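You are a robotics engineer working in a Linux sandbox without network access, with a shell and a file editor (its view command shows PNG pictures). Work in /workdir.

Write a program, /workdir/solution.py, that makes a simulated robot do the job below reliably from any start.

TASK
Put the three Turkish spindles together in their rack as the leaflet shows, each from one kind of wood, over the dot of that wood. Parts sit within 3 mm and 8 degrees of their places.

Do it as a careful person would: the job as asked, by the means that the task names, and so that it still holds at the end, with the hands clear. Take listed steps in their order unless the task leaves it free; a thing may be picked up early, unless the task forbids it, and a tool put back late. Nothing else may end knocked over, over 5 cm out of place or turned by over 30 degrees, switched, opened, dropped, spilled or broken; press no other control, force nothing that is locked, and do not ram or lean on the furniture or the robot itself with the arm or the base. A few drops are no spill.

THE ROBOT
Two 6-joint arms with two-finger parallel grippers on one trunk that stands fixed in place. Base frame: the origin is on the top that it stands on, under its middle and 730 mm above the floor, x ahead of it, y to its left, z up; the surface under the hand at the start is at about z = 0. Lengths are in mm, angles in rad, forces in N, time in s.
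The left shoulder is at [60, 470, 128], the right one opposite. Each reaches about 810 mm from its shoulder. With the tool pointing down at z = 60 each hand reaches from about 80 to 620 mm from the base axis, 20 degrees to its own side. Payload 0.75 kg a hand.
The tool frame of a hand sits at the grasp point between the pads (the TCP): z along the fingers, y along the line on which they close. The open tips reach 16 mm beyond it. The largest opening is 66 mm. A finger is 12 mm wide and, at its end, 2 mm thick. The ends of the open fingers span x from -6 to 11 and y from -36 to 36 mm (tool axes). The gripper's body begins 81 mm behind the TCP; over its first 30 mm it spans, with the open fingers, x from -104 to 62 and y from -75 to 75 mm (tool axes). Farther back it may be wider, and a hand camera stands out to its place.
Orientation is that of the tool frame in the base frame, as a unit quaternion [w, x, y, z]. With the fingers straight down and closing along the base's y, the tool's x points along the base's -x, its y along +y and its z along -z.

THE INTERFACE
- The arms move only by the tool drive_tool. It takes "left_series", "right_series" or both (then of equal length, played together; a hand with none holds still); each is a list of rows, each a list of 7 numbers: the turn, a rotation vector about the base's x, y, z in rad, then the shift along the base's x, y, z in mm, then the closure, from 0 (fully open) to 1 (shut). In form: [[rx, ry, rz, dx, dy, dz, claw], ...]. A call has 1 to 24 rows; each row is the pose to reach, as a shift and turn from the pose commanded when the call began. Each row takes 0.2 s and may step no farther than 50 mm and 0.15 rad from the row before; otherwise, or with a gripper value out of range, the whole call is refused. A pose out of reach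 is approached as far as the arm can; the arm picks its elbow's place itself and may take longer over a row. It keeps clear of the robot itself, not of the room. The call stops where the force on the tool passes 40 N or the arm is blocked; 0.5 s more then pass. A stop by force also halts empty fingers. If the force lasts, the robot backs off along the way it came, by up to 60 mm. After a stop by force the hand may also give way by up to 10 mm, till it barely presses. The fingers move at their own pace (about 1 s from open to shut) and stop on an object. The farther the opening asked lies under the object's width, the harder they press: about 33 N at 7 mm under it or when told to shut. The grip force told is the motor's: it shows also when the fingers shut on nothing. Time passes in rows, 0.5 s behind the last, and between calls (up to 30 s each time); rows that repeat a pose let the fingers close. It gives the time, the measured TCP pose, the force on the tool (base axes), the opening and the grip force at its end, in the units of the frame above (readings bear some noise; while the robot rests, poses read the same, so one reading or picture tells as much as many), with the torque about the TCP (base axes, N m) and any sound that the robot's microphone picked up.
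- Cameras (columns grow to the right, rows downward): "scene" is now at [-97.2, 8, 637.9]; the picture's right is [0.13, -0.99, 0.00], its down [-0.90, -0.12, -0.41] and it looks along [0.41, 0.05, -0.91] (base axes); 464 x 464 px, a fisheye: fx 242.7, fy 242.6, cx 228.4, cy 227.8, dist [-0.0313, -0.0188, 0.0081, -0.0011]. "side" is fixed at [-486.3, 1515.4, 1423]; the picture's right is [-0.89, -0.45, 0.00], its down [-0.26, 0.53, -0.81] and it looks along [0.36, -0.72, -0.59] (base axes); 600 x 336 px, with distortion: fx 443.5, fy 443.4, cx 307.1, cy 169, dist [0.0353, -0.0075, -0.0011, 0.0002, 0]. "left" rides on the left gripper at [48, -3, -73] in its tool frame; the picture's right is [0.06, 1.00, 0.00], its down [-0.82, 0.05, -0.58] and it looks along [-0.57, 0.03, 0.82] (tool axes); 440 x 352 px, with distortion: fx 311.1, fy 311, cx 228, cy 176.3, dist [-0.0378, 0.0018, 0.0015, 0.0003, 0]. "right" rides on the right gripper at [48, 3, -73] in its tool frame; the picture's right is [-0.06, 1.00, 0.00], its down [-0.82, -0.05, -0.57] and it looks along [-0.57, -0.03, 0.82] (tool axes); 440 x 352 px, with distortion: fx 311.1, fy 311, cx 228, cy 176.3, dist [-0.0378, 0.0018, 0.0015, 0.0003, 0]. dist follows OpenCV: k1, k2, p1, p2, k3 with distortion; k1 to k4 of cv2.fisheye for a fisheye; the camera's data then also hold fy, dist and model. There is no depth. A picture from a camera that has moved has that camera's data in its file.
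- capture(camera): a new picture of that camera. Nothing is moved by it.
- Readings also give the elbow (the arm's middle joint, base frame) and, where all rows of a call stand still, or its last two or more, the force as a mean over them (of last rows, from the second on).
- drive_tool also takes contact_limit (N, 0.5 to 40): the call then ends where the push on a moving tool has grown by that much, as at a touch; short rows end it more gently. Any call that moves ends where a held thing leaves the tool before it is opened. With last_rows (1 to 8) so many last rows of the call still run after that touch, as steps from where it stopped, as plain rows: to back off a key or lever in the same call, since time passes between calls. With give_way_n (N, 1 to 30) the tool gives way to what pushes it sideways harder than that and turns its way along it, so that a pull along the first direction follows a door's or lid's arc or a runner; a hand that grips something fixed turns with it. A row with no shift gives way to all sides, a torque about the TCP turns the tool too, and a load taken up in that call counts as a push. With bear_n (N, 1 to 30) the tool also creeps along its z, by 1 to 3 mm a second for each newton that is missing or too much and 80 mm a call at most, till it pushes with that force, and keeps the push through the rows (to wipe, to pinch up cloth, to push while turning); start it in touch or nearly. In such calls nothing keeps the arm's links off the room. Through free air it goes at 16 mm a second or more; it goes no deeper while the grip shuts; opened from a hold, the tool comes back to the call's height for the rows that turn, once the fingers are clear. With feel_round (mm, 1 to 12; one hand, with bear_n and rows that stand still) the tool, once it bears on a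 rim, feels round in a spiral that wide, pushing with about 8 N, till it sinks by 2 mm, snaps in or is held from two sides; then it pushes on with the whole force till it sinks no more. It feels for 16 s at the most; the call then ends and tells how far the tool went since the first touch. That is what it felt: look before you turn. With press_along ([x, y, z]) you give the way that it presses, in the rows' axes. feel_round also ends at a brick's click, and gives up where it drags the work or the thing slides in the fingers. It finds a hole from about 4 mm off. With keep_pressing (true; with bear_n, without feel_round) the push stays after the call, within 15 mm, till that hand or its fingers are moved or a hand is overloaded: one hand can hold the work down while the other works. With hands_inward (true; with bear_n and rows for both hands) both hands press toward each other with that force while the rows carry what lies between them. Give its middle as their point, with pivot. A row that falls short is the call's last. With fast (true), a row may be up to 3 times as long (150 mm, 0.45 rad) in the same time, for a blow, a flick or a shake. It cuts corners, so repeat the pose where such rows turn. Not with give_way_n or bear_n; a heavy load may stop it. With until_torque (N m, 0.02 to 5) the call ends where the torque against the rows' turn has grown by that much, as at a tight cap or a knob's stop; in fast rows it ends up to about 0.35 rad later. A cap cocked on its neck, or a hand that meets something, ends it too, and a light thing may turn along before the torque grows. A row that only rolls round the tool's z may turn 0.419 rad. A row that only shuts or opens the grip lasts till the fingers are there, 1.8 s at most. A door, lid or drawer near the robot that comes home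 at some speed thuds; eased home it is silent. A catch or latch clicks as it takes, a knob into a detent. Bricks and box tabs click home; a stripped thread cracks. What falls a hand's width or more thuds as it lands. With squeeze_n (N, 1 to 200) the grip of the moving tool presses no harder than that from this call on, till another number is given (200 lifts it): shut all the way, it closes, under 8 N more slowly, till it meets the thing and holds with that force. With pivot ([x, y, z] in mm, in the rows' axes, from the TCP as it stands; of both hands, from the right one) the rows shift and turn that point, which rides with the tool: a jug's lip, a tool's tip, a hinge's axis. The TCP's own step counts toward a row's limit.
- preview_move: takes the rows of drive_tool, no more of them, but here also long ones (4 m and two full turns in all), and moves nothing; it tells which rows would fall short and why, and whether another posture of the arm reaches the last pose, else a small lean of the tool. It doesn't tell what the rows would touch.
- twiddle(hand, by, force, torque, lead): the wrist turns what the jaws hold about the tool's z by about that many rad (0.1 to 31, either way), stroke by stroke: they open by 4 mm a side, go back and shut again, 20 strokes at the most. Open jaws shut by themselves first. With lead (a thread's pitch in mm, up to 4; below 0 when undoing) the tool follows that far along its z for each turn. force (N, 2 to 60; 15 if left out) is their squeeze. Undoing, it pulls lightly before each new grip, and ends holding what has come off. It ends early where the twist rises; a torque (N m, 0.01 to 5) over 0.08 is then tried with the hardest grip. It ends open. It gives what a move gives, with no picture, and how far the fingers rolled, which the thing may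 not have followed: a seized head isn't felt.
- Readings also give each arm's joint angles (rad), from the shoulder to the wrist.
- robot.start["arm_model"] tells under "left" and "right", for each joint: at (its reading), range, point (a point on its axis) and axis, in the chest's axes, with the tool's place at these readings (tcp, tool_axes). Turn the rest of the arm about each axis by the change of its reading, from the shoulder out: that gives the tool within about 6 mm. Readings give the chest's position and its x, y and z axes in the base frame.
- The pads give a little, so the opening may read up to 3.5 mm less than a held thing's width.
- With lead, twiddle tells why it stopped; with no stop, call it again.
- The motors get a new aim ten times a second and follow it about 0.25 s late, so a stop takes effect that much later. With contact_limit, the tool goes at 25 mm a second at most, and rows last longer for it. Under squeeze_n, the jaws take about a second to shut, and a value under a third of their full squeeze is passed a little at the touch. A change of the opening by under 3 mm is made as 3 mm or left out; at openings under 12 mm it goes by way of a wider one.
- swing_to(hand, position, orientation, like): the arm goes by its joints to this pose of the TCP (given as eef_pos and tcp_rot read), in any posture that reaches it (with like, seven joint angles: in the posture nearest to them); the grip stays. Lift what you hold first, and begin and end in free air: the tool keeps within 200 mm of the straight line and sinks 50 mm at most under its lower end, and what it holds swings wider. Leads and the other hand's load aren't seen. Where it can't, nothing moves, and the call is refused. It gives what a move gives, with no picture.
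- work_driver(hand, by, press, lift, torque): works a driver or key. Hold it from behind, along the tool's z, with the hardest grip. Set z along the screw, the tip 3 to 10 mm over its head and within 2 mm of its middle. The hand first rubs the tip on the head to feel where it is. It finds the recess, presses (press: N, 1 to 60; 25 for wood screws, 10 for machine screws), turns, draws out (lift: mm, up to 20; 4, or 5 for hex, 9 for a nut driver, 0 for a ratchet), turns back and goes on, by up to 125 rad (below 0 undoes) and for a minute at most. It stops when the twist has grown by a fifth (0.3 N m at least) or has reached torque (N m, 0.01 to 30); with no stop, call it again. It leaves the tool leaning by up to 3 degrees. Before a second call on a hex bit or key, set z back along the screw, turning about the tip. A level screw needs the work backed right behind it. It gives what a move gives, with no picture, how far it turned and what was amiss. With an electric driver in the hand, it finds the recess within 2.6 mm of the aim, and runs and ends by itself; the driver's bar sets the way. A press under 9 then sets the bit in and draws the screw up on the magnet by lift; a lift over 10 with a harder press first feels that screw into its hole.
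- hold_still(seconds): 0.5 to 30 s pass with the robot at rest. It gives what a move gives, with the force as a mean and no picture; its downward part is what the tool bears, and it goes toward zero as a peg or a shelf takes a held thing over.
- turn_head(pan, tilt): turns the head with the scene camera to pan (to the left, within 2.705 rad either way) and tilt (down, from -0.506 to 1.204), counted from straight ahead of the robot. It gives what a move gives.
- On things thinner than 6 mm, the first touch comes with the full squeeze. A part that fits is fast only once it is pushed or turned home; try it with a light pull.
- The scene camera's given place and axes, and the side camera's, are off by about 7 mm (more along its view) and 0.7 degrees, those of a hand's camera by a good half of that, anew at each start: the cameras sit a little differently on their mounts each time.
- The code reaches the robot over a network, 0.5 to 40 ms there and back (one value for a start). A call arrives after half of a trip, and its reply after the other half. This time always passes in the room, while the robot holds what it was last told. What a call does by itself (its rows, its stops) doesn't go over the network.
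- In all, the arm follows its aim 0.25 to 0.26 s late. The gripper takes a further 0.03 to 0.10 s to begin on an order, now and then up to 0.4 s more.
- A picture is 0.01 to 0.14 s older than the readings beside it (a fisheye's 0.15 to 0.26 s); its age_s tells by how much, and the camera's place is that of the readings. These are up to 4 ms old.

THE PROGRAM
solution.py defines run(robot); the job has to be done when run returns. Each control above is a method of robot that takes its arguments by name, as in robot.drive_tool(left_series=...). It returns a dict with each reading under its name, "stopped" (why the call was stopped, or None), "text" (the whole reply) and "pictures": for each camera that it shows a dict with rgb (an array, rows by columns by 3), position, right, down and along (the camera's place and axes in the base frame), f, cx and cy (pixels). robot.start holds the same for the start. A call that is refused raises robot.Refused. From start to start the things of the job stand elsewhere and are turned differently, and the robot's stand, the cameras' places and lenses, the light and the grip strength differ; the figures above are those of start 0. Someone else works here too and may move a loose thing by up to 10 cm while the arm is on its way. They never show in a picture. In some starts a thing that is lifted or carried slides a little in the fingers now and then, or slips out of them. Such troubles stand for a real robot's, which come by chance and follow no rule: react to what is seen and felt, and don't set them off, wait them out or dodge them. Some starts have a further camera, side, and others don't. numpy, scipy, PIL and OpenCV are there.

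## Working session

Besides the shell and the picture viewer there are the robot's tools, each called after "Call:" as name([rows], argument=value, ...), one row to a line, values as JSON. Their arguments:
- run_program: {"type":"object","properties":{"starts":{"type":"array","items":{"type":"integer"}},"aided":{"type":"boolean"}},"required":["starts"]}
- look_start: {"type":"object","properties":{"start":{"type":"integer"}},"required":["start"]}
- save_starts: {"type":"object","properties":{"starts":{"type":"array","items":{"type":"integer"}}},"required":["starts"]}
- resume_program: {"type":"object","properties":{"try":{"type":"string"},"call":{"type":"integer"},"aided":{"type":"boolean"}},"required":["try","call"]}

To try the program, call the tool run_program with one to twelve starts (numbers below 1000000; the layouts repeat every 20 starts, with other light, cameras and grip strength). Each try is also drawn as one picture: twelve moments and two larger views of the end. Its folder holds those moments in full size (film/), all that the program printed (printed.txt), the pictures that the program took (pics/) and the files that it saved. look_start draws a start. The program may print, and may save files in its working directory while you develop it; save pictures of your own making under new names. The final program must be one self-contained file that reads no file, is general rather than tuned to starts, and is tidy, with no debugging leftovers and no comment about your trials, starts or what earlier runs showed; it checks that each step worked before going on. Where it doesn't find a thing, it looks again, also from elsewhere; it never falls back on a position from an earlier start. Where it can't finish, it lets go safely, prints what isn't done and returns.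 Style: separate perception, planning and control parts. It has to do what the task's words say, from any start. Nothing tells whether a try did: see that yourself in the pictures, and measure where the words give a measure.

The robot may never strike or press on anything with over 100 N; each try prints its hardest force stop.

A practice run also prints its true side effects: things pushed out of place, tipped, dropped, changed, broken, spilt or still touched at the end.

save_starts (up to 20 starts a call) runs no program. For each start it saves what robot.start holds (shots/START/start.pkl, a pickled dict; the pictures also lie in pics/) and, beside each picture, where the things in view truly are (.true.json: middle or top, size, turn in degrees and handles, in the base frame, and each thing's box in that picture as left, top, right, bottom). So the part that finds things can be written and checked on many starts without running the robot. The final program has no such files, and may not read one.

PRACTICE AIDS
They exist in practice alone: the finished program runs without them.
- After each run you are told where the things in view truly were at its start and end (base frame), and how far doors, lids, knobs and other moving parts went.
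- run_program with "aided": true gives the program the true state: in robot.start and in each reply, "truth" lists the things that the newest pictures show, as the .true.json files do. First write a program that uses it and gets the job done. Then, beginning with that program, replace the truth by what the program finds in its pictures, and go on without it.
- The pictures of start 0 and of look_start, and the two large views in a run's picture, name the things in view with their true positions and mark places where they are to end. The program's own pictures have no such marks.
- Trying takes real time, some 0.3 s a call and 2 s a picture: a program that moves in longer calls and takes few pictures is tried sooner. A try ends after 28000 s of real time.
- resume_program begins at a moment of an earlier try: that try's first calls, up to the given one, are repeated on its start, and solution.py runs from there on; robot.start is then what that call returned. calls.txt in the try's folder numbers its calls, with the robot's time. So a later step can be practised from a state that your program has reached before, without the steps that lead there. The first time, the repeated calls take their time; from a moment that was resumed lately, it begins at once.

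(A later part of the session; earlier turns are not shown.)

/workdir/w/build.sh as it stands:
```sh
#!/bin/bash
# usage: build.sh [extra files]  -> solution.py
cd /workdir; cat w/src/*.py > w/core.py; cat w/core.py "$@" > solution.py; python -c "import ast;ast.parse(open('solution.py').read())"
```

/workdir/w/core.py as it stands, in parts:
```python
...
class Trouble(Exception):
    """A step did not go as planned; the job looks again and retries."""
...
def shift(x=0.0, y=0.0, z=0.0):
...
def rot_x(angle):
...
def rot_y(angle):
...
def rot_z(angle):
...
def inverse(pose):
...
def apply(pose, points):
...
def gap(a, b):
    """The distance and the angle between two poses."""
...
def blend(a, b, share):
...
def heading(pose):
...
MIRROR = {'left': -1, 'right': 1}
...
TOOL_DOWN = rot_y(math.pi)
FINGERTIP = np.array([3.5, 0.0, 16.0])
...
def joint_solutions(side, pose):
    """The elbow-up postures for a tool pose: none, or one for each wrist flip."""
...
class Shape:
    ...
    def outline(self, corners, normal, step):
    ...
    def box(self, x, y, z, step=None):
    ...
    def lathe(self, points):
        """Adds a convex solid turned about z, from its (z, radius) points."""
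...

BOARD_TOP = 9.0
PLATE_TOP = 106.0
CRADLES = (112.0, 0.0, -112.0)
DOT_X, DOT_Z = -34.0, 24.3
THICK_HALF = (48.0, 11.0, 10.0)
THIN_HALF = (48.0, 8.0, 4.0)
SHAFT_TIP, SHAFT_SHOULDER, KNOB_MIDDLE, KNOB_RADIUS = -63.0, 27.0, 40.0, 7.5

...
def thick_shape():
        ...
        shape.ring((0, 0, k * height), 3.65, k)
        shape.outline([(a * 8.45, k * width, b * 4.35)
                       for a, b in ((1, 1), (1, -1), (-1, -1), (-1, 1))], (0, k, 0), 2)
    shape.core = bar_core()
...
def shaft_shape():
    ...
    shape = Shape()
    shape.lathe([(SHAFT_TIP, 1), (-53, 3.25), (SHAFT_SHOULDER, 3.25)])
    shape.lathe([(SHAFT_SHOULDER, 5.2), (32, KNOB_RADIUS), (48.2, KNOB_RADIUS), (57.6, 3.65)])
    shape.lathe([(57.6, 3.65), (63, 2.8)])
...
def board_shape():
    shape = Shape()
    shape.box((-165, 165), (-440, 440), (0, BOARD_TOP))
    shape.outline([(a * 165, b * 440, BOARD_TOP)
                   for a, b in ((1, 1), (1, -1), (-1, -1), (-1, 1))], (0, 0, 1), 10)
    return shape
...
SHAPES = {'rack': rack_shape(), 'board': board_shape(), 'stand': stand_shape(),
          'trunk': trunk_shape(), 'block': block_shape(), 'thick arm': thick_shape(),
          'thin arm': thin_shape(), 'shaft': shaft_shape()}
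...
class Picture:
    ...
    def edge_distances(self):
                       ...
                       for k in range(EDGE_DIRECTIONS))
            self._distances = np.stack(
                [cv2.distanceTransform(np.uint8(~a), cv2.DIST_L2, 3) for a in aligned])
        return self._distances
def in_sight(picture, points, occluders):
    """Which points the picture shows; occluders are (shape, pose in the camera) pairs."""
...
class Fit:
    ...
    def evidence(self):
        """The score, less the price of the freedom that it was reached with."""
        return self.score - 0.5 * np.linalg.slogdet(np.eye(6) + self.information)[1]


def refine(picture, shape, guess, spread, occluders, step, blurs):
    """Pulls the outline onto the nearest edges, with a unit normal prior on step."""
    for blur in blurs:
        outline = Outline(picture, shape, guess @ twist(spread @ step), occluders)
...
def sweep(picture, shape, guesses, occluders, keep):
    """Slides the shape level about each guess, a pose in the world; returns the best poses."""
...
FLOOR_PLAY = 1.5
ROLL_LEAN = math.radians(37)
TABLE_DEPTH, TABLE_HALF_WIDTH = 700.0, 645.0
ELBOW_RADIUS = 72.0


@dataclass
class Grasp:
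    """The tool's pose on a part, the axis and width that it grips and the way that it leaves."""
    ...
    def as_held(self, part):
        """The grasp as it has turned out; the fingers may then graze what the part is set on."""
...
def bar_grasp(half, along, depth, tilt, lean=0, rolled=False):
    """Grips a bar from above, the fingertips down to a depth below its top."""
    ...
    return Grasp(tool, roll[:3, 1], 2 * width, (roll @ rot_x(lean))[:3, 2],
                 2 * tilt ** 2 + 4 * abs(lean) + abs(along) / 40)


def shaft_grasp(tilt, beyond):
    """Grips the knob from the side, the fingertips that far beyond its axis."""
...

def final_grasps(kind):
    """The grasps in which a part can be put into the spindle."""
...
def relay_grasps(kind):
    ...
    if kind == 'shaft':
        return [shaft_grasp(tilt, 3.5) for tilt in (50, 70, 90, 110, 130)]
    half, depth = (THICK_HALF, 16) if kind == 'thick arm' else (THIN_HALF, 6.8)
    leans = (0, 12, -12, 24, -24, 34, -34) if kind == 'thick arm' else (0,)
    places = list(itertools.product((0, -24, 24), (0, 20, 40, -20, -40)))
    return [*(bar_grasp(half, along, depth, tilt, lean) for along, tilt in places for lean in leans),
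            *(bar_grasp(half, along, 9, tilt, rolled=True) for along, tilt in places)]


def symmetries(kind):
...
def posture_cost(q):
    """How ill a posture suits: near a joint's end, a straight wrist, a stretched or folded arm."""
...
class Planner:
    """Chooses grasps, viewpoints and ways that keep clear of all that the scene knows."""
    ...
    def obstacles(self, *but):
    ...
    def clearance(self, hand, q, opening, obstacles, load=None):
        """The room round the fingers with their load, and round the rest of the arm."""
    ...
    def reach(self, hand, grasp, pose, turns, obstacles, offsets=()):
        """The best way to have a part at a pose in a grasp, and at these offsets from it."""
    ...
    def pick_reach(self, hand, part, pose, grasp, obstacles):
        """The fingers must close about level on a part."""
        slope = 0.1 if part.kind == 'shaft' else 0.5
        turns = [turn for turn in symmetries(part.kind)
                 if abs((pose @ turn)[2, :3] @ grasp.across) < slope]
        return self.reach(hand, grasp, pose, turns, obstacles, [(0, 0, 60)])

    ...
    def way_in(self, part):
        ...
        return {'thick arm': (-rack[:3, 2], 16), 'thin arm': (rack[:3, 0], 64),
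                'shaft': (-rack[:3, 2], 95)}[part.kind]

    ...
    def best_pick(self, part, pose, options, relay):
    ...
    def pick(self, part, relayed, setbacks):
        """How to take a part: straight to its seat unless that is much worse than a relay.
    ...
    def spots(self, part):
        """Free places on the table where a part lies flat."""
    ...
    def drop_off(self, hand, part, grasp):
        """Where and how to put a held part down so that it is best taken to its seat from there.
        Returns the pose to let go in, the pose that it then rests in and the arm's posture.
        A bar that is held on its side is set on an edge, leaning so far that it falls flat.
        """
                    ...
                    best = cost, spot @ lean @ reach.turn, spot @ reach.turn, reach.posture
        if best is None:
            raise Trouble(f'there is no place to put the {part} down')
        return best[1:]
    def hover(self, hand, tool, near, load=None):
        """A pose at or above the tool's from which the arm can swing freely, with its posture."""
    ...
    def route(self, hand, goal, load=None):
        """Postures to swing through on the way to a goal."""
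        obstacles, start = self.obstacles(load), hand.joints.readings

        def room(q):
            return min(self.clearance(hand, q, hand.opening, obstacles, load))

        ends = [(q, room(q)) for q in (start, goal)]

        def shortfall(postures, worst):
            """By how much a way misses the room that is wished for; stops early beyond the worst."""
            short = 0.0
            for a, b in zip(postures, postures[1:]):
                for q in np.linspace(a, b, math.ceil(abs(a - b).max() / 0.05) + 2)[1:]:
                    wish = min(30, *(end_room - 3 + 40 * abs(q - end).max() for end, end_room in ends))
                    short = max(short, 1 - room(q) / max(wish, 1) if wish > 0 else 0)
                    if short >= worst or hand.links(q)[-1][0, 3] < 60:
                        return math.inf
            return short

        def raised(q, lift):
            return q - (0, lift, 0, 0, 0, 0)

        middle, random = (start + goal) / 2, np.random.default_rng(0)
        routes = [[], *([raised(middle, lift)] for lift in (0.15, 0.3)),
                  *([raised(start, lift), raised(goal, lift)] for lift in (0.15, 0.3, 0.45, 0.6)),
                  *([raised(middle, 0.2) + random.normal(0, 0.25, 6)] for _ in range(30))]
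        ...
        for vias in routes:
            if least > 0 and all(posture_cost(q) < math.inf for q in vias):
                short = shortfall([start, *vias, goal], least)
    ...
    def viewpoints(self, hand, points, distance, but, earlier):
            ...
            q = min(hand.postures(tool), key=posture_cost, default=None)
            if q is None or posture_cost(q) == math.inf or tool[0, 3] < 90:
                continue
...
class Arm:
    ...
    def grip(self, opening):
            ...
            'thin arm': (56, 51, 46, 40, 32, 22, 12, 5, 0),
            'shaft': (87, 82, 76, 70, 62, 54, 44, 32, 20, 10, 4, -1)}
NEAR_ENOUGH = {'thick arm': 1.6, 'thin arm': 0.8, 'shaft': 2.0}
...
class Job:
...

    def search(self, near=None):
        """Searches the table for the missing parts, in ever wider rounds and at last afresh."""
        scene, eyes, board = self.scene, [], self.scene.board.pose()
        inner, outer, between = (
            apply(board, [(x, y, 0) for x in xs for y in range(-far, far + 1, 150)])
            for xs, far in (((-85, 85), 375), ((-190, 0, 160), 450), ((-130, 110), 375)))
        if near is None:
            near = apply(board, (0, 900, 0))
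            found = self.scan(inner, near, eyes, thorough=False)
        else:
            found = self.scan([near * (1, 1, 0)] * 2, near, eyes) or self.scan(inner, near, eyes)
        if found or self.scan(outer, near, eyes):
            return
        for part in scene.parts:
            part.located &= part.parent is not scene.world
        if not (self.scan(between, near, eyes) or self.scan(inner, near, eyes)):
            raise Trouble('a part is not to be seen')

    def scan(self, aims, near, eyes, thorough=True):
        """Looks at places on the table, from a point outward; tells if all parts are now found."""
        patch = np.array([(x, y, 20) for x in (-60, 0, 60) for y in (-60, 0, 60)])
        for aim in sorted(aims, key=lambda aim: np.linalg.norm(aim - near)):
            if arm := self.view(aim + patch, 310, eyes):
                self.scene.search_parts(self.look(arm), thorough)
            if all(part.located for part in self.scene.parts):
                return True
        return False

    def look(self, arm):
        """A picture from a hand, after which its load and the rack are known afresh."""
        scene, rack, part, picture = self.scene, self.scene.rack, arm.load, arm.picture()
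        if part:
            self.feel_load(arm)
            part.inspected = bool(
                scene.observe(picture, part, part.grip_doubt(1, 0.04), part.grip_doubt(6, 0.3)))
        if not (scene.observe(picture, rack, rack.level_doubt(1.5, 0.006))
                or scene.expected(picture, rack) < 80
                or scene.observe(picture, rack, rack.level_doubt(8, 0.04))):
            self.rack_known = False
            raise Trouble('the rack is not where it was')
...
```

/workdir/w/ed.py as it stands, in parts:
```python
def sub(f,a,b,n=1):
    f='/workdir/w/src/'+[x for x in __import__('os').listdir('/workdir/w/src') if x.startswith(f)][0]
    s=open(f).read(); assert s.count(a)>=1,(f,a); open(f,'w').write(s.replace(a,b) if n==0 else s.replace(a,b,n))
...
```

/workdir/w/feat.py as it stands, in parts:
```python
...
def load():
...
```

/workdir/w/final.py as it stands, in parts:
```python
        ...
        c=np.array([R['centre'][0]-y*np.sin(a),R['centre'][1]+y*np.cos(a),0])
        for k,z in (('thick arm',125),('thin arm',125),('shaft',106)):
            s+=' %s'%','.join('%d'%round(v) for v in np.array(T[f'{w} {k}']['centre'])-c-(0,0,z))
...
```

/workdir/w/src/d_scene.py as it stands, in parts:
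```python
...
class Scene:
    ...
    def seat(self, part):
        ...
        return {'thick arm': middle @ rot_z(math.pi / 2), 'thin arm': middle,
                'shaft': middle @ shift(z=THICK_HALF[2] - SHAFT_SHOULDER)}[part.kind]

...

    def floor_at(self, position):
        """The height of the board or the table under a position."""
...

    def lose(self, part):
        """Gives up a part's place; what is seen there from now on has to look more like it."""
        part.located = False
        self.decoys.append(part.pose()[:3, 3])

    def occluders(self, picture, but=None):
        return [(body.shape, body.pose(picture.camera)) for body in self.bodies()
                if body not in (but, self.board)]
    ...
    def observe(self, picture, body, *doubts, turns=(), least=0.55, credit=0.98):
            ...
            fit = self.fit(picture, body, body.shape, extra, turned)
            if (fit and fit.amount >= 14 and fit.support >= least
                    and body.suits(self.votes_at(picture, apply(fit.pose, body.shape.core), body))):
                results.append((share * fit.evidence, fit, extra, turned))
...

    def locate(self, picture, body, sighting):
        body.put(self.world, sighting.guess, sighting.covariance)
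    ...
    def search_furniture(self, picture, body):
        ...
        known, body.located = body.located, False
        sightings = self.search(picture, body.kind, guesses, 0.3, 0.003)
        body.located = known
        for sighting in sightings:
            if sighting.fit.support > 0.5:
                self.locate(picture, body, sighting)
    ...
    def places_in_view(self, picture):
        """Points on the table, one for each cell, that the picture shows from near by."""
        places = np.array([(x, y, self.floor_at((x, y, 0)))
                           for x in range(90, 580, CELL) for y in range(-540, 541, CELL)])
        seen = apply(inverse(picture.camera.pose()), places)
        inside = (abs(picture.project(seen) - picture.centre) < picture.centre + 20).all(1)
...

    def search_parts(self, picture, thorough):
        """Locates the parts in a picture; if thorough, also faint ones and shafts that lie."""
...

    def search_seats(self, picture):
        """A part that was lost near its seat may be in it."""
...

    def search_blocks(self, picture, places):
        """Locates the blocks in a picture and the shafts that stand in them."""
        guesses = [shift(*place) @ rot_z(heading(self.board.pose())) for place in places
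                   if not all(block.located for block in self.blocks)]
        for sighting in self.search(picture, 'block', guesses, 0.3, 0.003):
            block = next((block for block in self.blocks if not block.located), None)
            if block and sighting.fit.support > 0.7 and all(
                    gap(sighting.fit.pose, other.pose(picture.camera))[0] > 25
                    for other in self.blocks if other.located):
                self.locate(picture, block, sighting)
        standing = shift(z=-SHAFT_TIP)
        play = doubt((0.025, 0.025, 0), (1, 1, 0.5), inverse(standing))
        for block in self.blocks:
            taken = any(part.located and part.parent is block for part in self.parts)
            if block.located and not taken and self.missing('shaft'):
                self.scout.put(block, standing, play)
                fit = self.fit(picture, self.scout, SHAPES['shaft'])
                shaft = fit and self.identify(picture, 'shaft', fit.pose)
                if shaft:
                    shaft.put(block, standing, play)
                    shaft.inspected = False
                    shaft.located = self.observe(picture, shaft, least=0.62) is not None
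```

```bash
cd /workdir/w; cp -r src src_bak5; python - <<'E'
import sys; sys.path.insert(0,'/workdir/w')
from ed import *
sub('c','''            self._distances = np.stack(
                [cv2.distanceTransform(np.uint8(~a), cv2.DIST_L2, 3) for a in aligned])''','''            self._distances = np.stack(
                [cv2.distanceTransform(np.uint8(~a), cv2.DIST_L2, 3) for a in aligned]).clip(0, 40)''')

# the shaft's seat
sub('b','''SHAFT_TIP, SHAFT_SHOULDER, KNOB_MIDDLE, KNOB_RADIUS = -63.0, 27.0, 40.0, 7.5''',
'''SHAFT_TIP, SHAFT_SEAT, SHANK_RADIUS = -63.0, 29.0, 3.25
KNOB_MIDDLE, KNOB_RADIUS = 40.0, 7.5''')
sub('b','''    shape.lathe([(SHAFT_TIP, 1), (-53, 3.25), (SHAFT_SHOULDER, 3.25)])
    shape.lathe([(SHAFT_SHOULDER, 5.2), (32''','''    shape.lathe([(SHAFT_TIP, 1), (-53, SHANK_RADIUS), (27, SHANK_RADIUS)])
    shape.lathe([(27, 5.2), (32''')
sub('d','THICK_HALF[2] - SHAFT_SHOULDER','THICK_HALF[2] - SHAFT_SEAT')
sub('e',"'shaft': (-rack[:3, 2], 95)}","'shaft': (-rack[:3, 2], 97)}")
sub('g',"'shaft': (87, 82, 76, 70, 62, 54, 44, 32, 20, 10, 4, -1)}","'shaft': (89, 84, 78, 72, 64, 56, 46, 34, 22, 12, 5, 0)}")

# floors
between('d','    def floor_at(self, position):','    def lose(self, part):','''    def floor_at(self, position, margin=0.0):
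        """The height of the rack's foot, the board or the table, a margin in from their rims."""
        for body, half, top in ((self.rack, FOOT_HALF, BOARD_TOP + FOOT_TOP),
                                (self.board, BOARD_HALF, BOARD_TOP)):
            if (abs(apply(inverse(body.pose()), position)[:2]) + margin < half).all():
                return top
        return 0.0

    def sunk(self, part):
        """How deep the estimate has a part in the floor under it."""
        return max(self.floor_at(corner, 3) - corner[2]
                   for corner in apply(part.pose(), part.shape.corners))

''')
sub('b','''BOARD_TOP = 9.0
PLATE_TOP = 106.0
CRADLES = (112.0, 0.0, -112.0)
DOT_X, DOT_Z = -34.0, 24.3
''','''BOARD_HALF, BOARD_TOP = np.array([165.0, 440.0]), 9.0
FOOT_HALF, FOOT_TOP = np.array([50.0, 180.0]), 24.3
PLATE_TOP = 106.0
CRADLES = (112.0, 0.0, -112.0)
DOT_X = -34.0
''')
sub('b','DOT_Z','FOOT_TOP',0); sub('d','DOT_Z','FOOT_TOP',0)
sub('b','''    shape.box((-50, 50), (-180, 180), (8, FOOT_TOP), 6)''','''    shape.box(*np.c_[-FOOT_HALF, FOOT_HALF], (8, FOOT_TOP), 6)''')
sub('b','''    shape.box((-165, 165), (-440, 440), (0, BOARD_TOP))
    shape.outline([(a * 165, b * 440, BOARD_TOP)
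                   for a, b in ((1, 1), (1, -1), (-1, -1), (-1, 1))], (0, 0, 1), 10)''','''    shape.box(*np.c_[-BOARD_HALF, BOARD_HALF], (0, BOARD_TOP))
    shape.outline([(*BOARD_HALF * corner, BOARD_TOP) for corner in SQUARE], (0, 0, 1), 10)''')
sub('b','''        shape.outline([(a * 8.45, k * width, b * 4.35)
                       for a, b in ((1, 1), (1, -1), (-1, -1), (-1, 1))], (0, k, 0), 2)''','''        shape.outline([(a * 8.45, k * width, b * 4.35) for a, b in SQUARE], (0, k, 0), 2)''')
sub('b','BOARD_HALF, BOARD_TOP =','SQUARE = ((1, 1), (1, -1), (-1, -1), (-1, 1))\nBOARD_HALF, BOARD_TOP =')
E
grep -n "def grounded" -A 24 src/d_scene.py | head -5
```

```text
393:    def grounded(self, picture, shape, pose):
394-        """A guess moved along its line of sight if it is at the wrong one of board and table."""
395-        corners = apply(pose, shape.corners)
396-        rise = np.mean([self.floor_at(corner) for corner in corners]) - corners[:, 2].min()
397-        ray = pose[:3, 3] - picture.camera.pose()[:3, 3]
```

```bash
cd /workdir/w; python - <<'E'
import sys; sys.path.insert(0,'/workdir/w')
from ed import *
between('d','    def grounded(self, picture, shape, pose):','    def locate(self, picture, body, sighting):','''    def grounded(self, picture, shape, pose):
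        """A guess moved along its line of sight onto the floor, and the step in the floor there."""
        corners = apply(pose, shape.corners)
        floors = [self.floor_at(corner) for corner in corners]
        rise = np.mean(floors) - corners[:, 2].min()
        ray = pose[:3, 3] - picture.camera.pose()[:3, 3]
        return shift(*ray * rise / ray[2]) @ pose if abs(rise) > 3.5 else pose, np.ptp(floors)

    def search(self, picture, kind, guesses):
        """The places near the guesses where the picture shows a shape, the best first."""
        shape, found = SHAPES[kind], []
        for pose in sweep(picture, shape, guesses, self.occluders(picture), 5):
            rise, tilt = 0.3, 0.003
            if kind in PART_KINDS:
                pose, step = self.grounded(picture, shape, pose)
                rise, tilt = 3 + step / 4, 0.01 + step / 100
            self.scout.put(self.world, pose, 0.0)
            covariance = self.scout.level_doubt(5, 0.07, rise, tilt)
            fit = self.fit(picture, self.scout, shape, covariance)
            if fit and np.linalg.norm(fit.step) < 4.5:
                found.append(Sighting(kind, pose, covariance, fit))
        return sorted(found, key=lambda sighting: -sighting.fit.score)

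''')
sub('d','''        sightings = self.search(picture, body.kind, guesses, 0.3, 0.003)''','''        sightings = self.search(picture, body.kind, guesses)''')
sub('d','''            if sighting.fit.support > 0.5:''','''            if sighting.fit.beats(0.5, 35):''')
sub('c','''        return self.score - 0.5 * np.linalg.slogdet(np.eye(6) + self.information)[1]
''','''        return self.score - 0.5 * np.linalg.slogdet(np.eye(6) + self.information)[1]

    def beats(self, support, amount):
        """Whether at least this share of at least this amount of edges was found."""
        return self.support >= support and self.amount >= amount
''')
sub('d','''            if (fit and fit.amount >= 14 and fit.support >= least
                    and body.suits(''','''            if (fit and fit.beats(least, 14)
                    and body.suits(''')
sub('d','''        places = np.array([(x, y, self.floor_at((x, y, 0)))
                           for x in range(90, 580, CELL) for y in range(-540, 541, CELL)])
''','''        places = np.array([(x, y, self.floor_at((x, y, 0)))
                           for x in range(-30, 640, CELL) for y in range(-660, 661, CELL)])
''')
between('d','    def search_parts(self, picture, thorough):','    def search_seats(self, picture):','''    def may_lie(self, kind):
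        """Whether a missing part of a kind may lie about; a shaft is first sought in its block."""
        return any(kind != 'shaft' or part.parent or all(block.located for block in self.blocks)
                   for part in self.missing(kind))

    def search_parts(self, picture, thorough):
        """Locates the parts in a picture; if thorough, also faint ones."""
        places, sightings = self.places_in_view(picture), []
        self.search_seats(picture)
        self.search_blocks(picture, places)
        for kind in filter(self.may_lie, PART_KINDS):
            guesses = [shift(*place) @ rot_z(math.radians(yaw)) @ resting for place in places
                       for resting in RESTING[kind] for yaw in range(0, 180, 10)]
            sightings += self.search(picture, kind, guesses)
        taken = [(body.shape, body.pose(picture.camera))
                 for body in (*self.parts, *self.blocks) if body.located]
        for sighting in sorted(sightings, key=lambda sighting: -sighting.fit.score):
            shape, fit, place = SHAPES[sighting.kind], sighting.fit, sighting.guess[:3, 3]
            behind = 2 * apply(fit.pose, shape.core)
            if not fit.beats(0.63, 35) or in_sight(picture, behind, taken).mean() < 0.7:
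                continue
            taken.append((shape, fit.pose))
            suspect = any(np.linalg.norm(place - decoy) < 40 for decoy in self.decoys)
            part = self.identify(picture, sighting.kind, fit.pose)
            if (part and fit.support > (0.73 if suspect else 0.63 if thorough else 0.68)
                    and self.stands_out(picture, sighting)):
                self.locate(picture, part, sighting)
                part.inspected = False

''')
between('d','    def search_blocks(self, picture, places):',None,'''    def search_blocks(self, picture, places):
        """Locates the blocks in a picture; a faint one counts only with a shaft standing in it."""
        for block in self.blocks:
            if block.located and not any(part.located and part.parent is block
                                         for part in self.parts):
                self.search_standing(picture, block)
        guesses = [shift(*place) @ rot_z(heading(self.board.pose())) for place in places
                   if not all(block.located for block in self.blocks)]
        for sighting in self.search(picture, 'block', guesses):
            block = next((block for block in self.blocks if not block.located), None)
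            if block and sighting.fit.beats(0.65, 24) and all(
                    gap(sighting.fit.pose, other.pose(picture.camera))[0] > 25
                    for other in self.blocks if other.located):
                self.locate(picture, block, sighting)
                block.located = self.search_standing(picture, block) or sighting.fit.beats(0.72, 35)

    def search_standing(self, picture, block):
        """Tells whether a missing shaft is found standing in a block."""
        standing = shift(z=-SHAFT_TIP)
        play = doubt((0.025, 0.025, 0), (1, 1, 0.5), inverse(standing))
        self.scout.put(block, standing, play)
        fit = self.missing('shaft') and self.fit(picture, self.scout, SHAPES['shaft'])
        shaft = fit and self.identify(picture, 'shaft', fit.pose)
        if not shaft:
            return False
        last, shaft.inspected = (shaft.parent, shaft.local), False
        shaft.put(block, standing, play)
        if not self.observe(picture, shaft, least=0.62):
            (shaft.parent, shaft.local), shaft.located = last, False
        return shaft.located
''')
sub('d','''        part.located = False
        self.decoys.append(part.pose()[:3, 3])
''','''        part.located = False
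        self.decoys.append(part.pose()[:3, 3])
        if part.parent in self.blocks:
            part.parent.located = False
''')

between('g','    def search(self, near=None):','    def look(self, arm):','''    def search(self, near=None):
        """Searches the table for the missing parts, in ever wider rounds and at last afresh."""
        scene, eyes, board = self.scene, [], self.scene.board.pose()

        def grid(xs, far):
            return [apply(board, (x, y, 0)) for x in xs for y in range(-far, far + 1, 150)]

        inner, outer = grid((-85, 85), 375), grid((-190, 0, 160), 450)
        rim = grid((-310, 290), 525)
        if near is None:
            near = apply(board, (0, 900, 0))
            rounds = ((inner, False), (outer, True), (rim, True))
        else:
            rounds = (([near * (1, 1, 0)] * 2, True), (outer + rim, True))
        if any(self.scan(aims, near, eyes, thorough) for aims, thorough in rounds):
            return
        for body in (*scene.parts, *scene.blocks):
            body.located &= body.parent not in (scene.world, *scene.blocks)
        if not any(self.scan(aims, near, eyes, True) for aims in (grid((-130, 110), 375), inner)):
            raise Trouble('a part is not to be seen')

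    def scan(self, aims, near, eyes, thorough):
        """Looks at places on the table, from a point outward; tells if all parts are now found.

        What a thorough scan finds may be faint, so it gets a close look at once.
        """
        patch = np.array([(x, y, 20) for x in (-60, 0, 60) for y in (-60, 0, 60)])
        for aim in sorted(aims, key=lambda aim: np.linalg.norm(aim - near)):
            missing = [part for part in self.scene.parts if not part.located]
            if arm := self.view(aim + patch, 310, eyes):
                self.scene.search_parts(self.look(arm), thorough)
            for part in missing:
                if thorough and part.located:
                    self.attempt(self.inspect, part)
            if all(part.located for part in missing):
                return True
        return False

''')

# shank grasps
between('e','def shaft_grasp(tilt, beyond):','def final_grasps(kind):','''def shaft_grasp(tilt, beyond, along=KNOB_MIDDLE):
    """Grips the knob or the shank from the side, the fingertips that far beyond the axis."""
    tool = (shift(z=along) @ rot_y(math.radians(tilt)) @ TOOL_DOWN
            @ shift(-FINGERTIP[0], 0, beyond - FINGERTIP[2]))
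    radius = KNOB_RADIUS if along == KNOB_MIDDLE else SHANK_RADIUS
    return Grasp(tool, np.array([0.0, 1, 0]), 2 * radius, -tool[:3, 2],
                 abs(tilt - 68) / 20 + (6 - beyond) / 3 + (KNOB_MIDDLE - along) / 40)


''')
sub('e','''        return [shaft_grasp(tilt, 3.5) for tilt in (50, 70, 90, 110, 130)]
''','''        return [shaft_grasp(tilt, beyond, along) for tilt in (50, 70, 90, 110, 130)
                for along, beyond in ((KNOB_MIDDLE, 3.5), (14, 3), (-8, 2.5), (-30, 2))]
''')
sub('e','''        obstacles, start = self.obstacles(load), hand.joints.readings

        def room(q):
            return min(self.clearance(hand, q, hand.opening, obstacles, load))

        ends = [(q, room(q)) for q in (start, goal)]

        def shortfall(postures, worst):
            """By how much a way misses the room that is wished for; stops early beyond the worst."""
            short = 0.0
            for a, b in zip(postures, postures[1:]):
                for q in np.linspace(a, b, math.ceil(abs(a - b).max() / 0.05) + 2)[1:]:
                    wish = min(30, *(end_room - 3 + 40 * abs(q - end).max() for end, end_room in ends))
                    short = max(short, 1 - room(q) / max(wish, 1) if wish > 0 else 0)
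                    if short >= worst or hand.links(q)[-1][0, 3] < 60:
                        return math.inf
            return short
''','''        obstacles, start = self.obstacles(load), hand.joints.readings

        def margins(q):
            """The room round the arm, the height of its load and how far ahead the tool is."""
            tool = hand.links(q)[-1]
            height = apply(tool @ load.local, load.shape.corners)[:, 2].min() if load else 1000
            return np.array([min(self.clearance(hand, q, hand.opening, obstacles, load)),
                             height, tool[0, 3]])

        ends = [(q, margins(q) - 3) for q in (start, goal)]

        def shortfall(postures, worst):
            """By how much a way misses the wished margins; it stops early beyond the worst."""
            short = 0.0
            for a, b in zip(postures, postures[1:]):
                for q in np.linspace(a, b, math.ceil(abs(a - b).max() / 0.05) + 2)[1:]:
                    wish = np.min([ROUTE_MARGINS, *(at_end + ROUTE_GAINS * abs(q - end).max()
                                                    for end, at_end in ends)], axis=0)
                    cramped, low, behind = wish - margins(q)
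                    short = max(short, cramped / max(wish[0], 5), min(low / 150, 0.3), behind / 60)
                    if short >= worst:
                        return math.inf
            return short
''')
sub('e','''            if least > 0 and all(''','''            if least > 0.05 and all(''')
sub('e','''ELBOW_RADIUS = 72.0
''','''ELBOW_RADIUS = 72.0
ROUTE_MARGINS = np.array([30.0, 150.0, 90.0])
ROUTE_GAINS = np.array([40.0, 150.0, 0.0])
''')
sub('e','''        """Postures to swing through on the way to a goal."""''','''        """Postures to swing through on the way to a goal; a load goes over all that stands."""''')
sub('e','''            if q is None or posture_cost(q) == math.inf or tool[0, 3] < 90:''','''            if q is None or posture_cost(q) == math.inf or tool[0, 3] < min(90, target[0] - 20):''')
E
./build.sh w/dev.py w/main.py; python plantest.py 0 4 9 13 14 17
```

```text
 0 L0.2 | R0.1>(136,0)L0.7 | R0.6 | L2.1 | R1.7 | R0.4 | L0.3>(136,75)R0.2 | R0.7 | R0.3 |  3 s
 4 L0.0>(112,225)L0.0 | R0.1>(136,0)L0.7 | R0.6 | L0.9 | R1.7 | R0.4 | L0.4>(136,75)R0.2 | R0.7 | R0.3 |  3 s
 9 L3.0>(210,300)L0.3 | R0.6>(136,-75)L0.9 | R0.9 | L0.0>(136,0)R0.0 | R0.9 | R0.5 | L0.3>(136,-75)R0.0 | R0.7 | R0.5 |  5 s
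13 L3.7>(210,150)L0.3 | R0.6>(136,-75)L0.9 | R0.9 | L0.0>(136,0)R0.0 | R0.9 | R0.5 | L0.3>(136,75)R0.2 | R0.7 | R0.5 |  4 s
14 L0.1 | R0.1>(136,0)L0.7 | R1.3 | L1.7 | R0.4>(136,75)L0.7 | R0.4 | L1.1 | R0.9 | R0.4 |  2 s
17 L0.3 | R0.1>(136,0)L0.7 | R1.3 | L0.2 | R0.4>(136,75)L0.7 | R0.4 | L1.1 | R0.9 | R0.4 |  2 s
```

```bash
cd /workdir/w; cat > cover.py <<'E'
from plantest import *
kind=sys.argv[1]; n=int(sys.argv[2]); N=int(sys.argv[3]); rng=np.random.default_rng(n)
sc=scene_of(n); pl=Planner(sc); yc=sc.rack.local[1,3]
for h in sc.hands.values(): h.moved_to(joint_solutions(h.side,shift(260,-440*MIRROR[h.side],300)@TOOL_DOWN)[0])
part=[p for p in sc.parts if p.kind==kind and p.wood=='walnut'][0]
for p in sc.spindle('walnut'):
    if p is part: break
    p.put(sc.rack,sc.seat(p),np.zeros((6,6)))
bad=0;done=0
while done<N:
    x,y,yaw=rng.uniform(20,600),yc+rng.uniform(-480,480),rng.uniform(0,360); k=rng.integers(2)
    P=shift(x,y,sc.floor_at((x,y,0)))@rot_z(math.radians(yaw))@RESTING[kind][k]
    if kind=='thin arm' and k==0: P=shift(z=-3)@P
    pts=apply(P,np.vstack([part.shape.corners,part.shape.core]))
    if len({sc.floor_at(c) for c in pts})>1: continue
    if pl.room(np.c_[pts+(0,0,0.5),np.zeros(len(pts))],pl.obstacles(part)).min()<-0.2: continue
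    part.put(sc.world,P,np.zeros((6,6))); done+=1
    v=any(pl.viewpoints(h,apply(P,part.shape.core),d,part,[]) for d in (190,240,290) for h in sc.hands.values())
    t0=time.time()
    try:
        pk=pl.pick(part,False,0); h=sc.hands[pk.side]; h.opening=pk.grasp.opening
        _,q=pl.hover(h,P@pk.reach.turn@shift(*pk.grasp.way_off*45)@pk.grasp.tool,pk.reach.posture); pl.route(h,q); r=''
        if pk.relay:
            part.turn(pk.reach.turn); part.put(h.tool,inverse(pk.grasp.tool),0.); pl.drop_off(h,part,pk.grasp.as_held(part))
    except Trouble as e: r=str(e)
    if r or not v: bad+=1; print('%4.0f %4.0f yaw %3.0f k%d z%.0f view %s %s %.0fs'%(x,y-yc,yaw,k,P[2,3],v,r,time.time()-t0))
print(kind,'bad',bad,'of',N)
E
(python cover.py 'thick arm' 0 120 > c1.txt & python cover.py 'shaft' 0 120 > c2.txt; wait); cat c1.txt c2.txt
```

```text
Still running in the background as job /tmp/bash_jobs.1000/564681ecd585 (pid 6450).
```

```bash
cd /workdir/w; top -bn1 | head -12; cat c1.txt c2.txt
```

```text
top - 17:53:31 up  7:14,  0 users,  load average: 1.01, 0.96, 0.64
Tasks: 83 total, 2 running, 81 sleep, 0 d-sleep, 0 stopped, 0 zombie
%Cpu(s): 50.0 us,  0.0 sy,  0.0 ni, 47.6 id,  2.4 wa,  0.0 hi,  0.0 si,  0.0 st 
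MiB Mem :   3984.7 total,   3616.4 free,    375.3 used,    234.0 buff/cache     
MiB Swap:      0.0 total,      0.0 free,      0.0 used.   3609.4 avail Mem 

  PID USER      PR  NI    VIRT    RES    SHR S  %CPU  %MEM     TIME+ COMMAND
 6455 agent     20   0  477916  90092  45284 R  99.2   2.2   9:49.47 python3.13
    1 root      10 -10   65968  13716  10036 S   0.0   0.3   2:12.62 process_a+
    2 root      20   0       0      0      0 S   0.0   0.0   0:00.01 kthreadd
    3 root      20   0       0      0      0 S   0.0   0.0   0:00.00 pool_work+
    4 root       0 -20       0      0      0 I   0.0   0.0   0:00.00 kworker/R+
 357 -193 yaw 242 k1 z20 view True there is no place to put the walnut thick arm down 1s
 566 -129 yaw  38 k0 z10 view True no hand can take the walnut thick arm where it lies 1s
 310  -72 yaw 223 k1 z44 view True no hand can take the walnut thick arm where it lies 0s
 309   28 yaw 283 k1 z44 view True no hand can take the walnut thick arm where it lies 0s
 346 -231 yaw  87 k1 z20 view True no hand can take the walnut thick arm where it lies 0s
 521  194 yaw 106 k0 z10 view True no hand can take the walnut thick arm where it lies 1s
 598 -143 yaw  62 k0 z10 view True no hand can take the walnut thick arm where it lies 0s
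 478   55 yaw  80 k1 z20 view True no hand can take the walnut thick arm where it lies 0s
 543 -152 yaw  86 k1 z11 view True no hand can take the walnut thick arm where it lies 0s
 226  132 yaw 243 k1 z20 view True there is no place to put the walnut thick arm down 1s
 592  -69 yaw 303 k1 z11 view True no hand can take the walnut thick arm where it lies 0s
 562  -58 yaw 278 k0 z10 view True no hand can take the walnut thick arm where it lies 1s
 539  -39 yaw 272 k0 z10 view True no hand can take the walnut thick arm where it lies 1s
 408  -68 yaw  49 k1 z20 view True no hand can take the walnut thick arm where it lies 0s
 529   98 yaw 284 k0 z10 view True no hand can take the walnut thick arm where it lies 1s
 232 -114 yaw  88 k1 z20 view True there is no place to put the walnut thick arm down 1s
 406 -269 yaw 208 k0 z19 view True no hand can take the walnut thick arm where it lies 2s
 320 -101 yaw 284 k0 z43 view True no hand can take the walnut thick arm where it lies 2s
 298   47 yaw 106 k0 z43 view True no hand can take the walnut thick arm where it lies 2s
 532   48 yaw 254 k1 z11 view True no hand can take the walnut thick arm where it lies 0s
 566   49 yaw 332 k1 z11 view True no hand can take the walnut thick arm where it lies 0s
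 581  139 yaw 327 k1 z11 view True no hand can take the walnut thick arm where it lies 0s
thick arm bad 22 of 120
```

```bash
cd /workdir/w; kill -- -$(cat /tmp/bash_jobs.1000/564681ecd585/pid); python - <<'E'
import sys; sys.path.insert(0,'/workdir/w')
from ed import *
sub('e','''    return [*(bar_grasp(half, along, depth, tilt, lean) for along, tilt in places for lean in leans),
            *(bar_grasp(half, along, 9, tilt, rolled=True) for along, tilt in places)]
''','''    holds = [*((depth, lean, False) for lean in leans), (9, 0, True),
             *((1.8 * half[1] - 3, lean, True) for lean in (12, -12, 24, -24, 34, -34))]
    return [bar_grasp(half, along, depth, tilt, lean, rolled)
            for along, tilt in places for depth, lean, rolled in holds]
''')
sub('e','''                 2 * tilt ** 2 + 4 * abs(lean) + abs(along) / 40)''','''                 2 * tilt ** 2 + (4 + 20 * rolled) * abs(lean) + abs(along) / 40)''')
between('e','        A bar that is held on its side is set on an edge','        if best is None:\n            raise Trouble(f\'there is no place','''        A bar that is held on its side is set on an edge, leaning so far that it falls flat,
        or failing that on its side again.
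        """
        obstacles, seatings, best = self.obstacles(part), self.seatings(part), None
        ways = [(np.eye(4), np.eye(4))]
        if grasp.rolled:
            _, width, height = THICK_HALF if part.kind == 'thick arm' else THIN_HALF
            rise = width * math.sin(ROLL_LEAN) + height * (math.cos(ROLL_LEAN) - 1)
            on_side = shift(z=width - height) @ rot_x(math.pi / 2)
            ways = [*((shift(z=rise) @ rot_x(way * ROLL_LEAN), np.eye(4)) for way in (1, -1)),
                    (on_side, on_side)]
        for spot, (lean, rest) in itertools.product(self.spots(part), ways):
            turns = [turn for turn in symmetries(part.kind)
                     if part.kind != 'shaft' or abs((spot @ turn)[2, 1]) < 0.1]
            reach = self.reach(hand, grasp, spot @ lean, turns, obstacles, [(0, 0, 50)])
            if reach and (best is None or reach.cost + seatings[0][2] < best[0]):
                onward = self.best_pick(part, shift(z=FLOOR_PLAY) @ spot @ rest, seatings, False)
                cost = reach.cost + (onward.cost if onward else 50)
                if best is None or cost < best[0]:
                    best = cost, spot @ lean @ reach.turn, spot @ rest @ reach.turn, reach.posture
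''')
E
./build.sh w/dev.py w/main.py
sed -i 's/pts+(0,0,0.5)/pts+(0,0,2.5)/; s/rng.uniform(20,600)/rng.uniform(20,500)/' cover.py
(timeout 550 python -u cover.py 'thick arm' 0 120 > c1.txt & timeout 550 python -u cover.py 'shaft' 0 120 > c2.txt; wait); cat c1.txt c2.txt
```

```text
 301   52 yaw 291 k0 z43 view True no hand can take the walnut thick arm where it lies 2s
 301  -22 yaw  92 k1 z44 view True no hand can take the walnut thick arm where it lies 2s
 321   -3 yaw  67 k1 z44 view True no hand can take the walnut thick arm where it lies 2s
thick arm bad 3 of 120
 301   52 yaw 291 k0 z39 view True no hand can take the walnut shaft where it lies 1s
 289 -203 yaw 149 k0 z14 view True no hand can take the walnut shaft where it lies 1s
 443   10 yaw 124 k1 z14 view True no hand can take the walnut shaft where it lies 0s
  55   -0 yaw 268 k1 z6 view True no hand can take the walnut shaft where it lies 1s
 437  129 yaw 179 k0 z14 view True no hand can take the walnut shaft where it lies 1s
 241    7 yaw 284 k0 z14 view True no hand can take the walnut shaft where it lies 1s
 301  -22 yaw  92 k1 z39 view True no hand can take the walnut shaft where it lies 1s
 144 -330 yaw 256 k1 z6 view True no hand can take the walnut shaft where it lies 0s
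 468  -58 yaw 278 k0 z14 view True no hand can take the walnut shaft where it lies 1s
 426 -349 yaw 269 k1 z14 view True there is no place to put the walnut shaft down 1s
 321   -3 yaw  67 k1 z39 view True no hand can take the walnut shaft where it lies 1s
 424    5 yaw  31 k0 z14 view True no hand can take the walnut shaft where it lies 0s
  85 -371 yaw 188 k0 z6 view True no hand can take the walnut shaft where it lies 1s
 432  -41 yaw  45 k0 z14 view True no hand can take the walnut shaft where it lies 0s
 475 -180 yaw 272 k0 z14 view True no hand can take the walnut shaft where it lies 0s
 252 -377 yaw 204 k1 z14 view True no hand can take the walnut shaft where it lies 0s
shaft bad 16 of 120
```

```bash
cd /workdir/w; python - <<'E'
import sys; sys.path.insert(0,'/workdir/w')
from ed import *
sub('e','''        slope = 0.1 if part.kind == 'shaft' else 0.5
        turns = [turn for turn in symmetries(part.kind)
                 if abs((pose @ turn)[2, :3] @ grasp.across) < slope]
''','''        turns = [turn for turn in symmetries(part.kind)
                 if abs((pose @ turn)[2, :3] @ grasp.across) < 0.52]
''')
sub('e','''            turns = [turn for turn in symmetries(part.kind)
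                     if part.kind != 'shaft' or abs((spot @ turn)[2, 1]) < 0.1]
            reach = self.reach(hand, grasp, spot @ lean, turns, obstacles, [(0, 0, 50)])
''','''            reach = self.reach(hand, grasp, spot @ lean, symmetries(part.kind), obstacles,
                               [(0, 0, 50)])
''')
sub('e','''((KNOB_MIDDLE, 3.5), (14, 3), (-8, 2.5), (-30, 2))]''','''((KNOB_MIDDLE, 3.5), (KNOB_MIDDLE, 2), (14, 3), (-8, 2.5), (-30, 2))]''')
E
./build.sh w/dev.py w/main.py
(timeout 570 python -u cover.py 'thin arm' 0 120 > c1.txt & timeout 570 python -u cover.py 'shaft' 0 120 > c2.txt; wait); cat c1.txt c2.txt
```

```text
 301   52 yaw 291 k0 z37 view True no hand can take the walnut thin arm where it lies 0s
 241    7 yaw 284 k0 z13 view True no hand can take the walnut thin arm where it lies 0s
 434   62 yaw 174 k0 z13 view True no hand can take the walnut thin arm where it lies 0s
 301  -22 yaw  92 k1 z41 view True no hand can take the walnut thin arm where it lies 2s
 297   34 yaw 242 k0 z37 view True no hand can take the walnut thin arm where it lies 0s
 468  -58 yaw 278 k0 z13 view True no hand can take the walnut thin arm where it lies 0s
 402 -161 yaw  88 k0 z13 view True no hand can take the walnut thin arm where it lies 0s
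 444   73 yaw 153 k0 z13 view True no hand can take the walnut thin arm where it lies 0s
 321   -3 yaw  67 k1 z41 view True no hand can take the walnut thin arm where it lies 2s
 424    5 yaw  31 k0 z13 view True no hand can take the walnut thin arm where it lies 0s
thin arm bad 10 of 120
 301   52 yaw 291 k0 z39 view True no hand can take the walnut shaft where it lies 2s
 289 -203 yaw 149 k0 z14 view True no hand can take the walnut shaft where it lies 2s
 301  -22 yaw  92 k1 z39 view True no hand can take the walnut shaft where it lies 2s
 321   -3 yaw  67 k1 z39 view True no hand can take the walnut shaft where it lies 3s
 424    5 yaw  31 k0 z14 view True no hand can take the walnut shaft where it lies 2s
shaft bad 5 of 120
```

```bash
cd /workdir/w; cat > drops.py <<'E'

# ---------------- dev only: the hand lets go on purpose, to practise the recovery ----------------
DROP = {'rng': None, 'done': set(), 'count': None}
def _drop(arm):
    part = arm.load; DROP['count'] = None
    say('FORCED DROP', part, part.pose()[:3, 3].round(0))
    arm.grip(arm.grasp.width + 8); arm.grip(0)
    raise Trouble('forced drop')
def _due(arm):
    if not arm.load or DROP['count'] is None: return False
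    DROP['count'] -= 1
    return DROP['count'] < 0
_take = Scene.take_in_hand
def _t(self, hand, part, across):
    if DROP['rng'] is None: DROP['rng'] = np.random.default_rng(int(abs(sum(REC[0].start['left_eef_pos'])) * 10 + REC[0].start['pictures']['scene']['rgb'].sum() % 9973))
    rng = DROP['rng']; DROP['count'] = None
    if str(part) not in DROP['done'] and rng.random() < (0.45 if part.kind == 'shaft' else 0.3):
        DROP['count'] = int(rng.choice([0, 0, 1, 1, 2, 2, 3, 4, 5]))
    DROP['done'].add(str(part))
    return _take(self, hand, part, across)
Scene.take_in_hand = _t
_gl = Arm.glide
def _g(self, *targets, **k):
    if _due(self):
        _gl(self, blend(self.pose(), targets[0], DROP['rng'].uniform(0.3, 1)), free=False); _drop(self)
    return _gl(self, *targets, **k)
Arm.glide = _g
_sl = Arm._swing_leg
def _s(self, goal):
    if _due(self):
        _sl(self, self.q + (goal - self.q) * DROP['rng'].uniform(0.1, 1)); _drop(self)
    return _sl(self, goal)
Arm._swing_leg = _s
E
./build.sh w/dev.py w/drops.py w/main.py; cat main.py | head -5; python - <<'E'
import pickle
s=pickle.load(open('/workdir/shots/0/start.pkl','rb')); print(s['pictures'].keys())
E
```

```text
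_run = run
_init = Job.__init__
def _i(self, robot): _init(self, robot); JOB[0] = self
Job.__init__ = _i
def run(robot):
dict_keys(['scene', 'right', 'left', 'side'])
```

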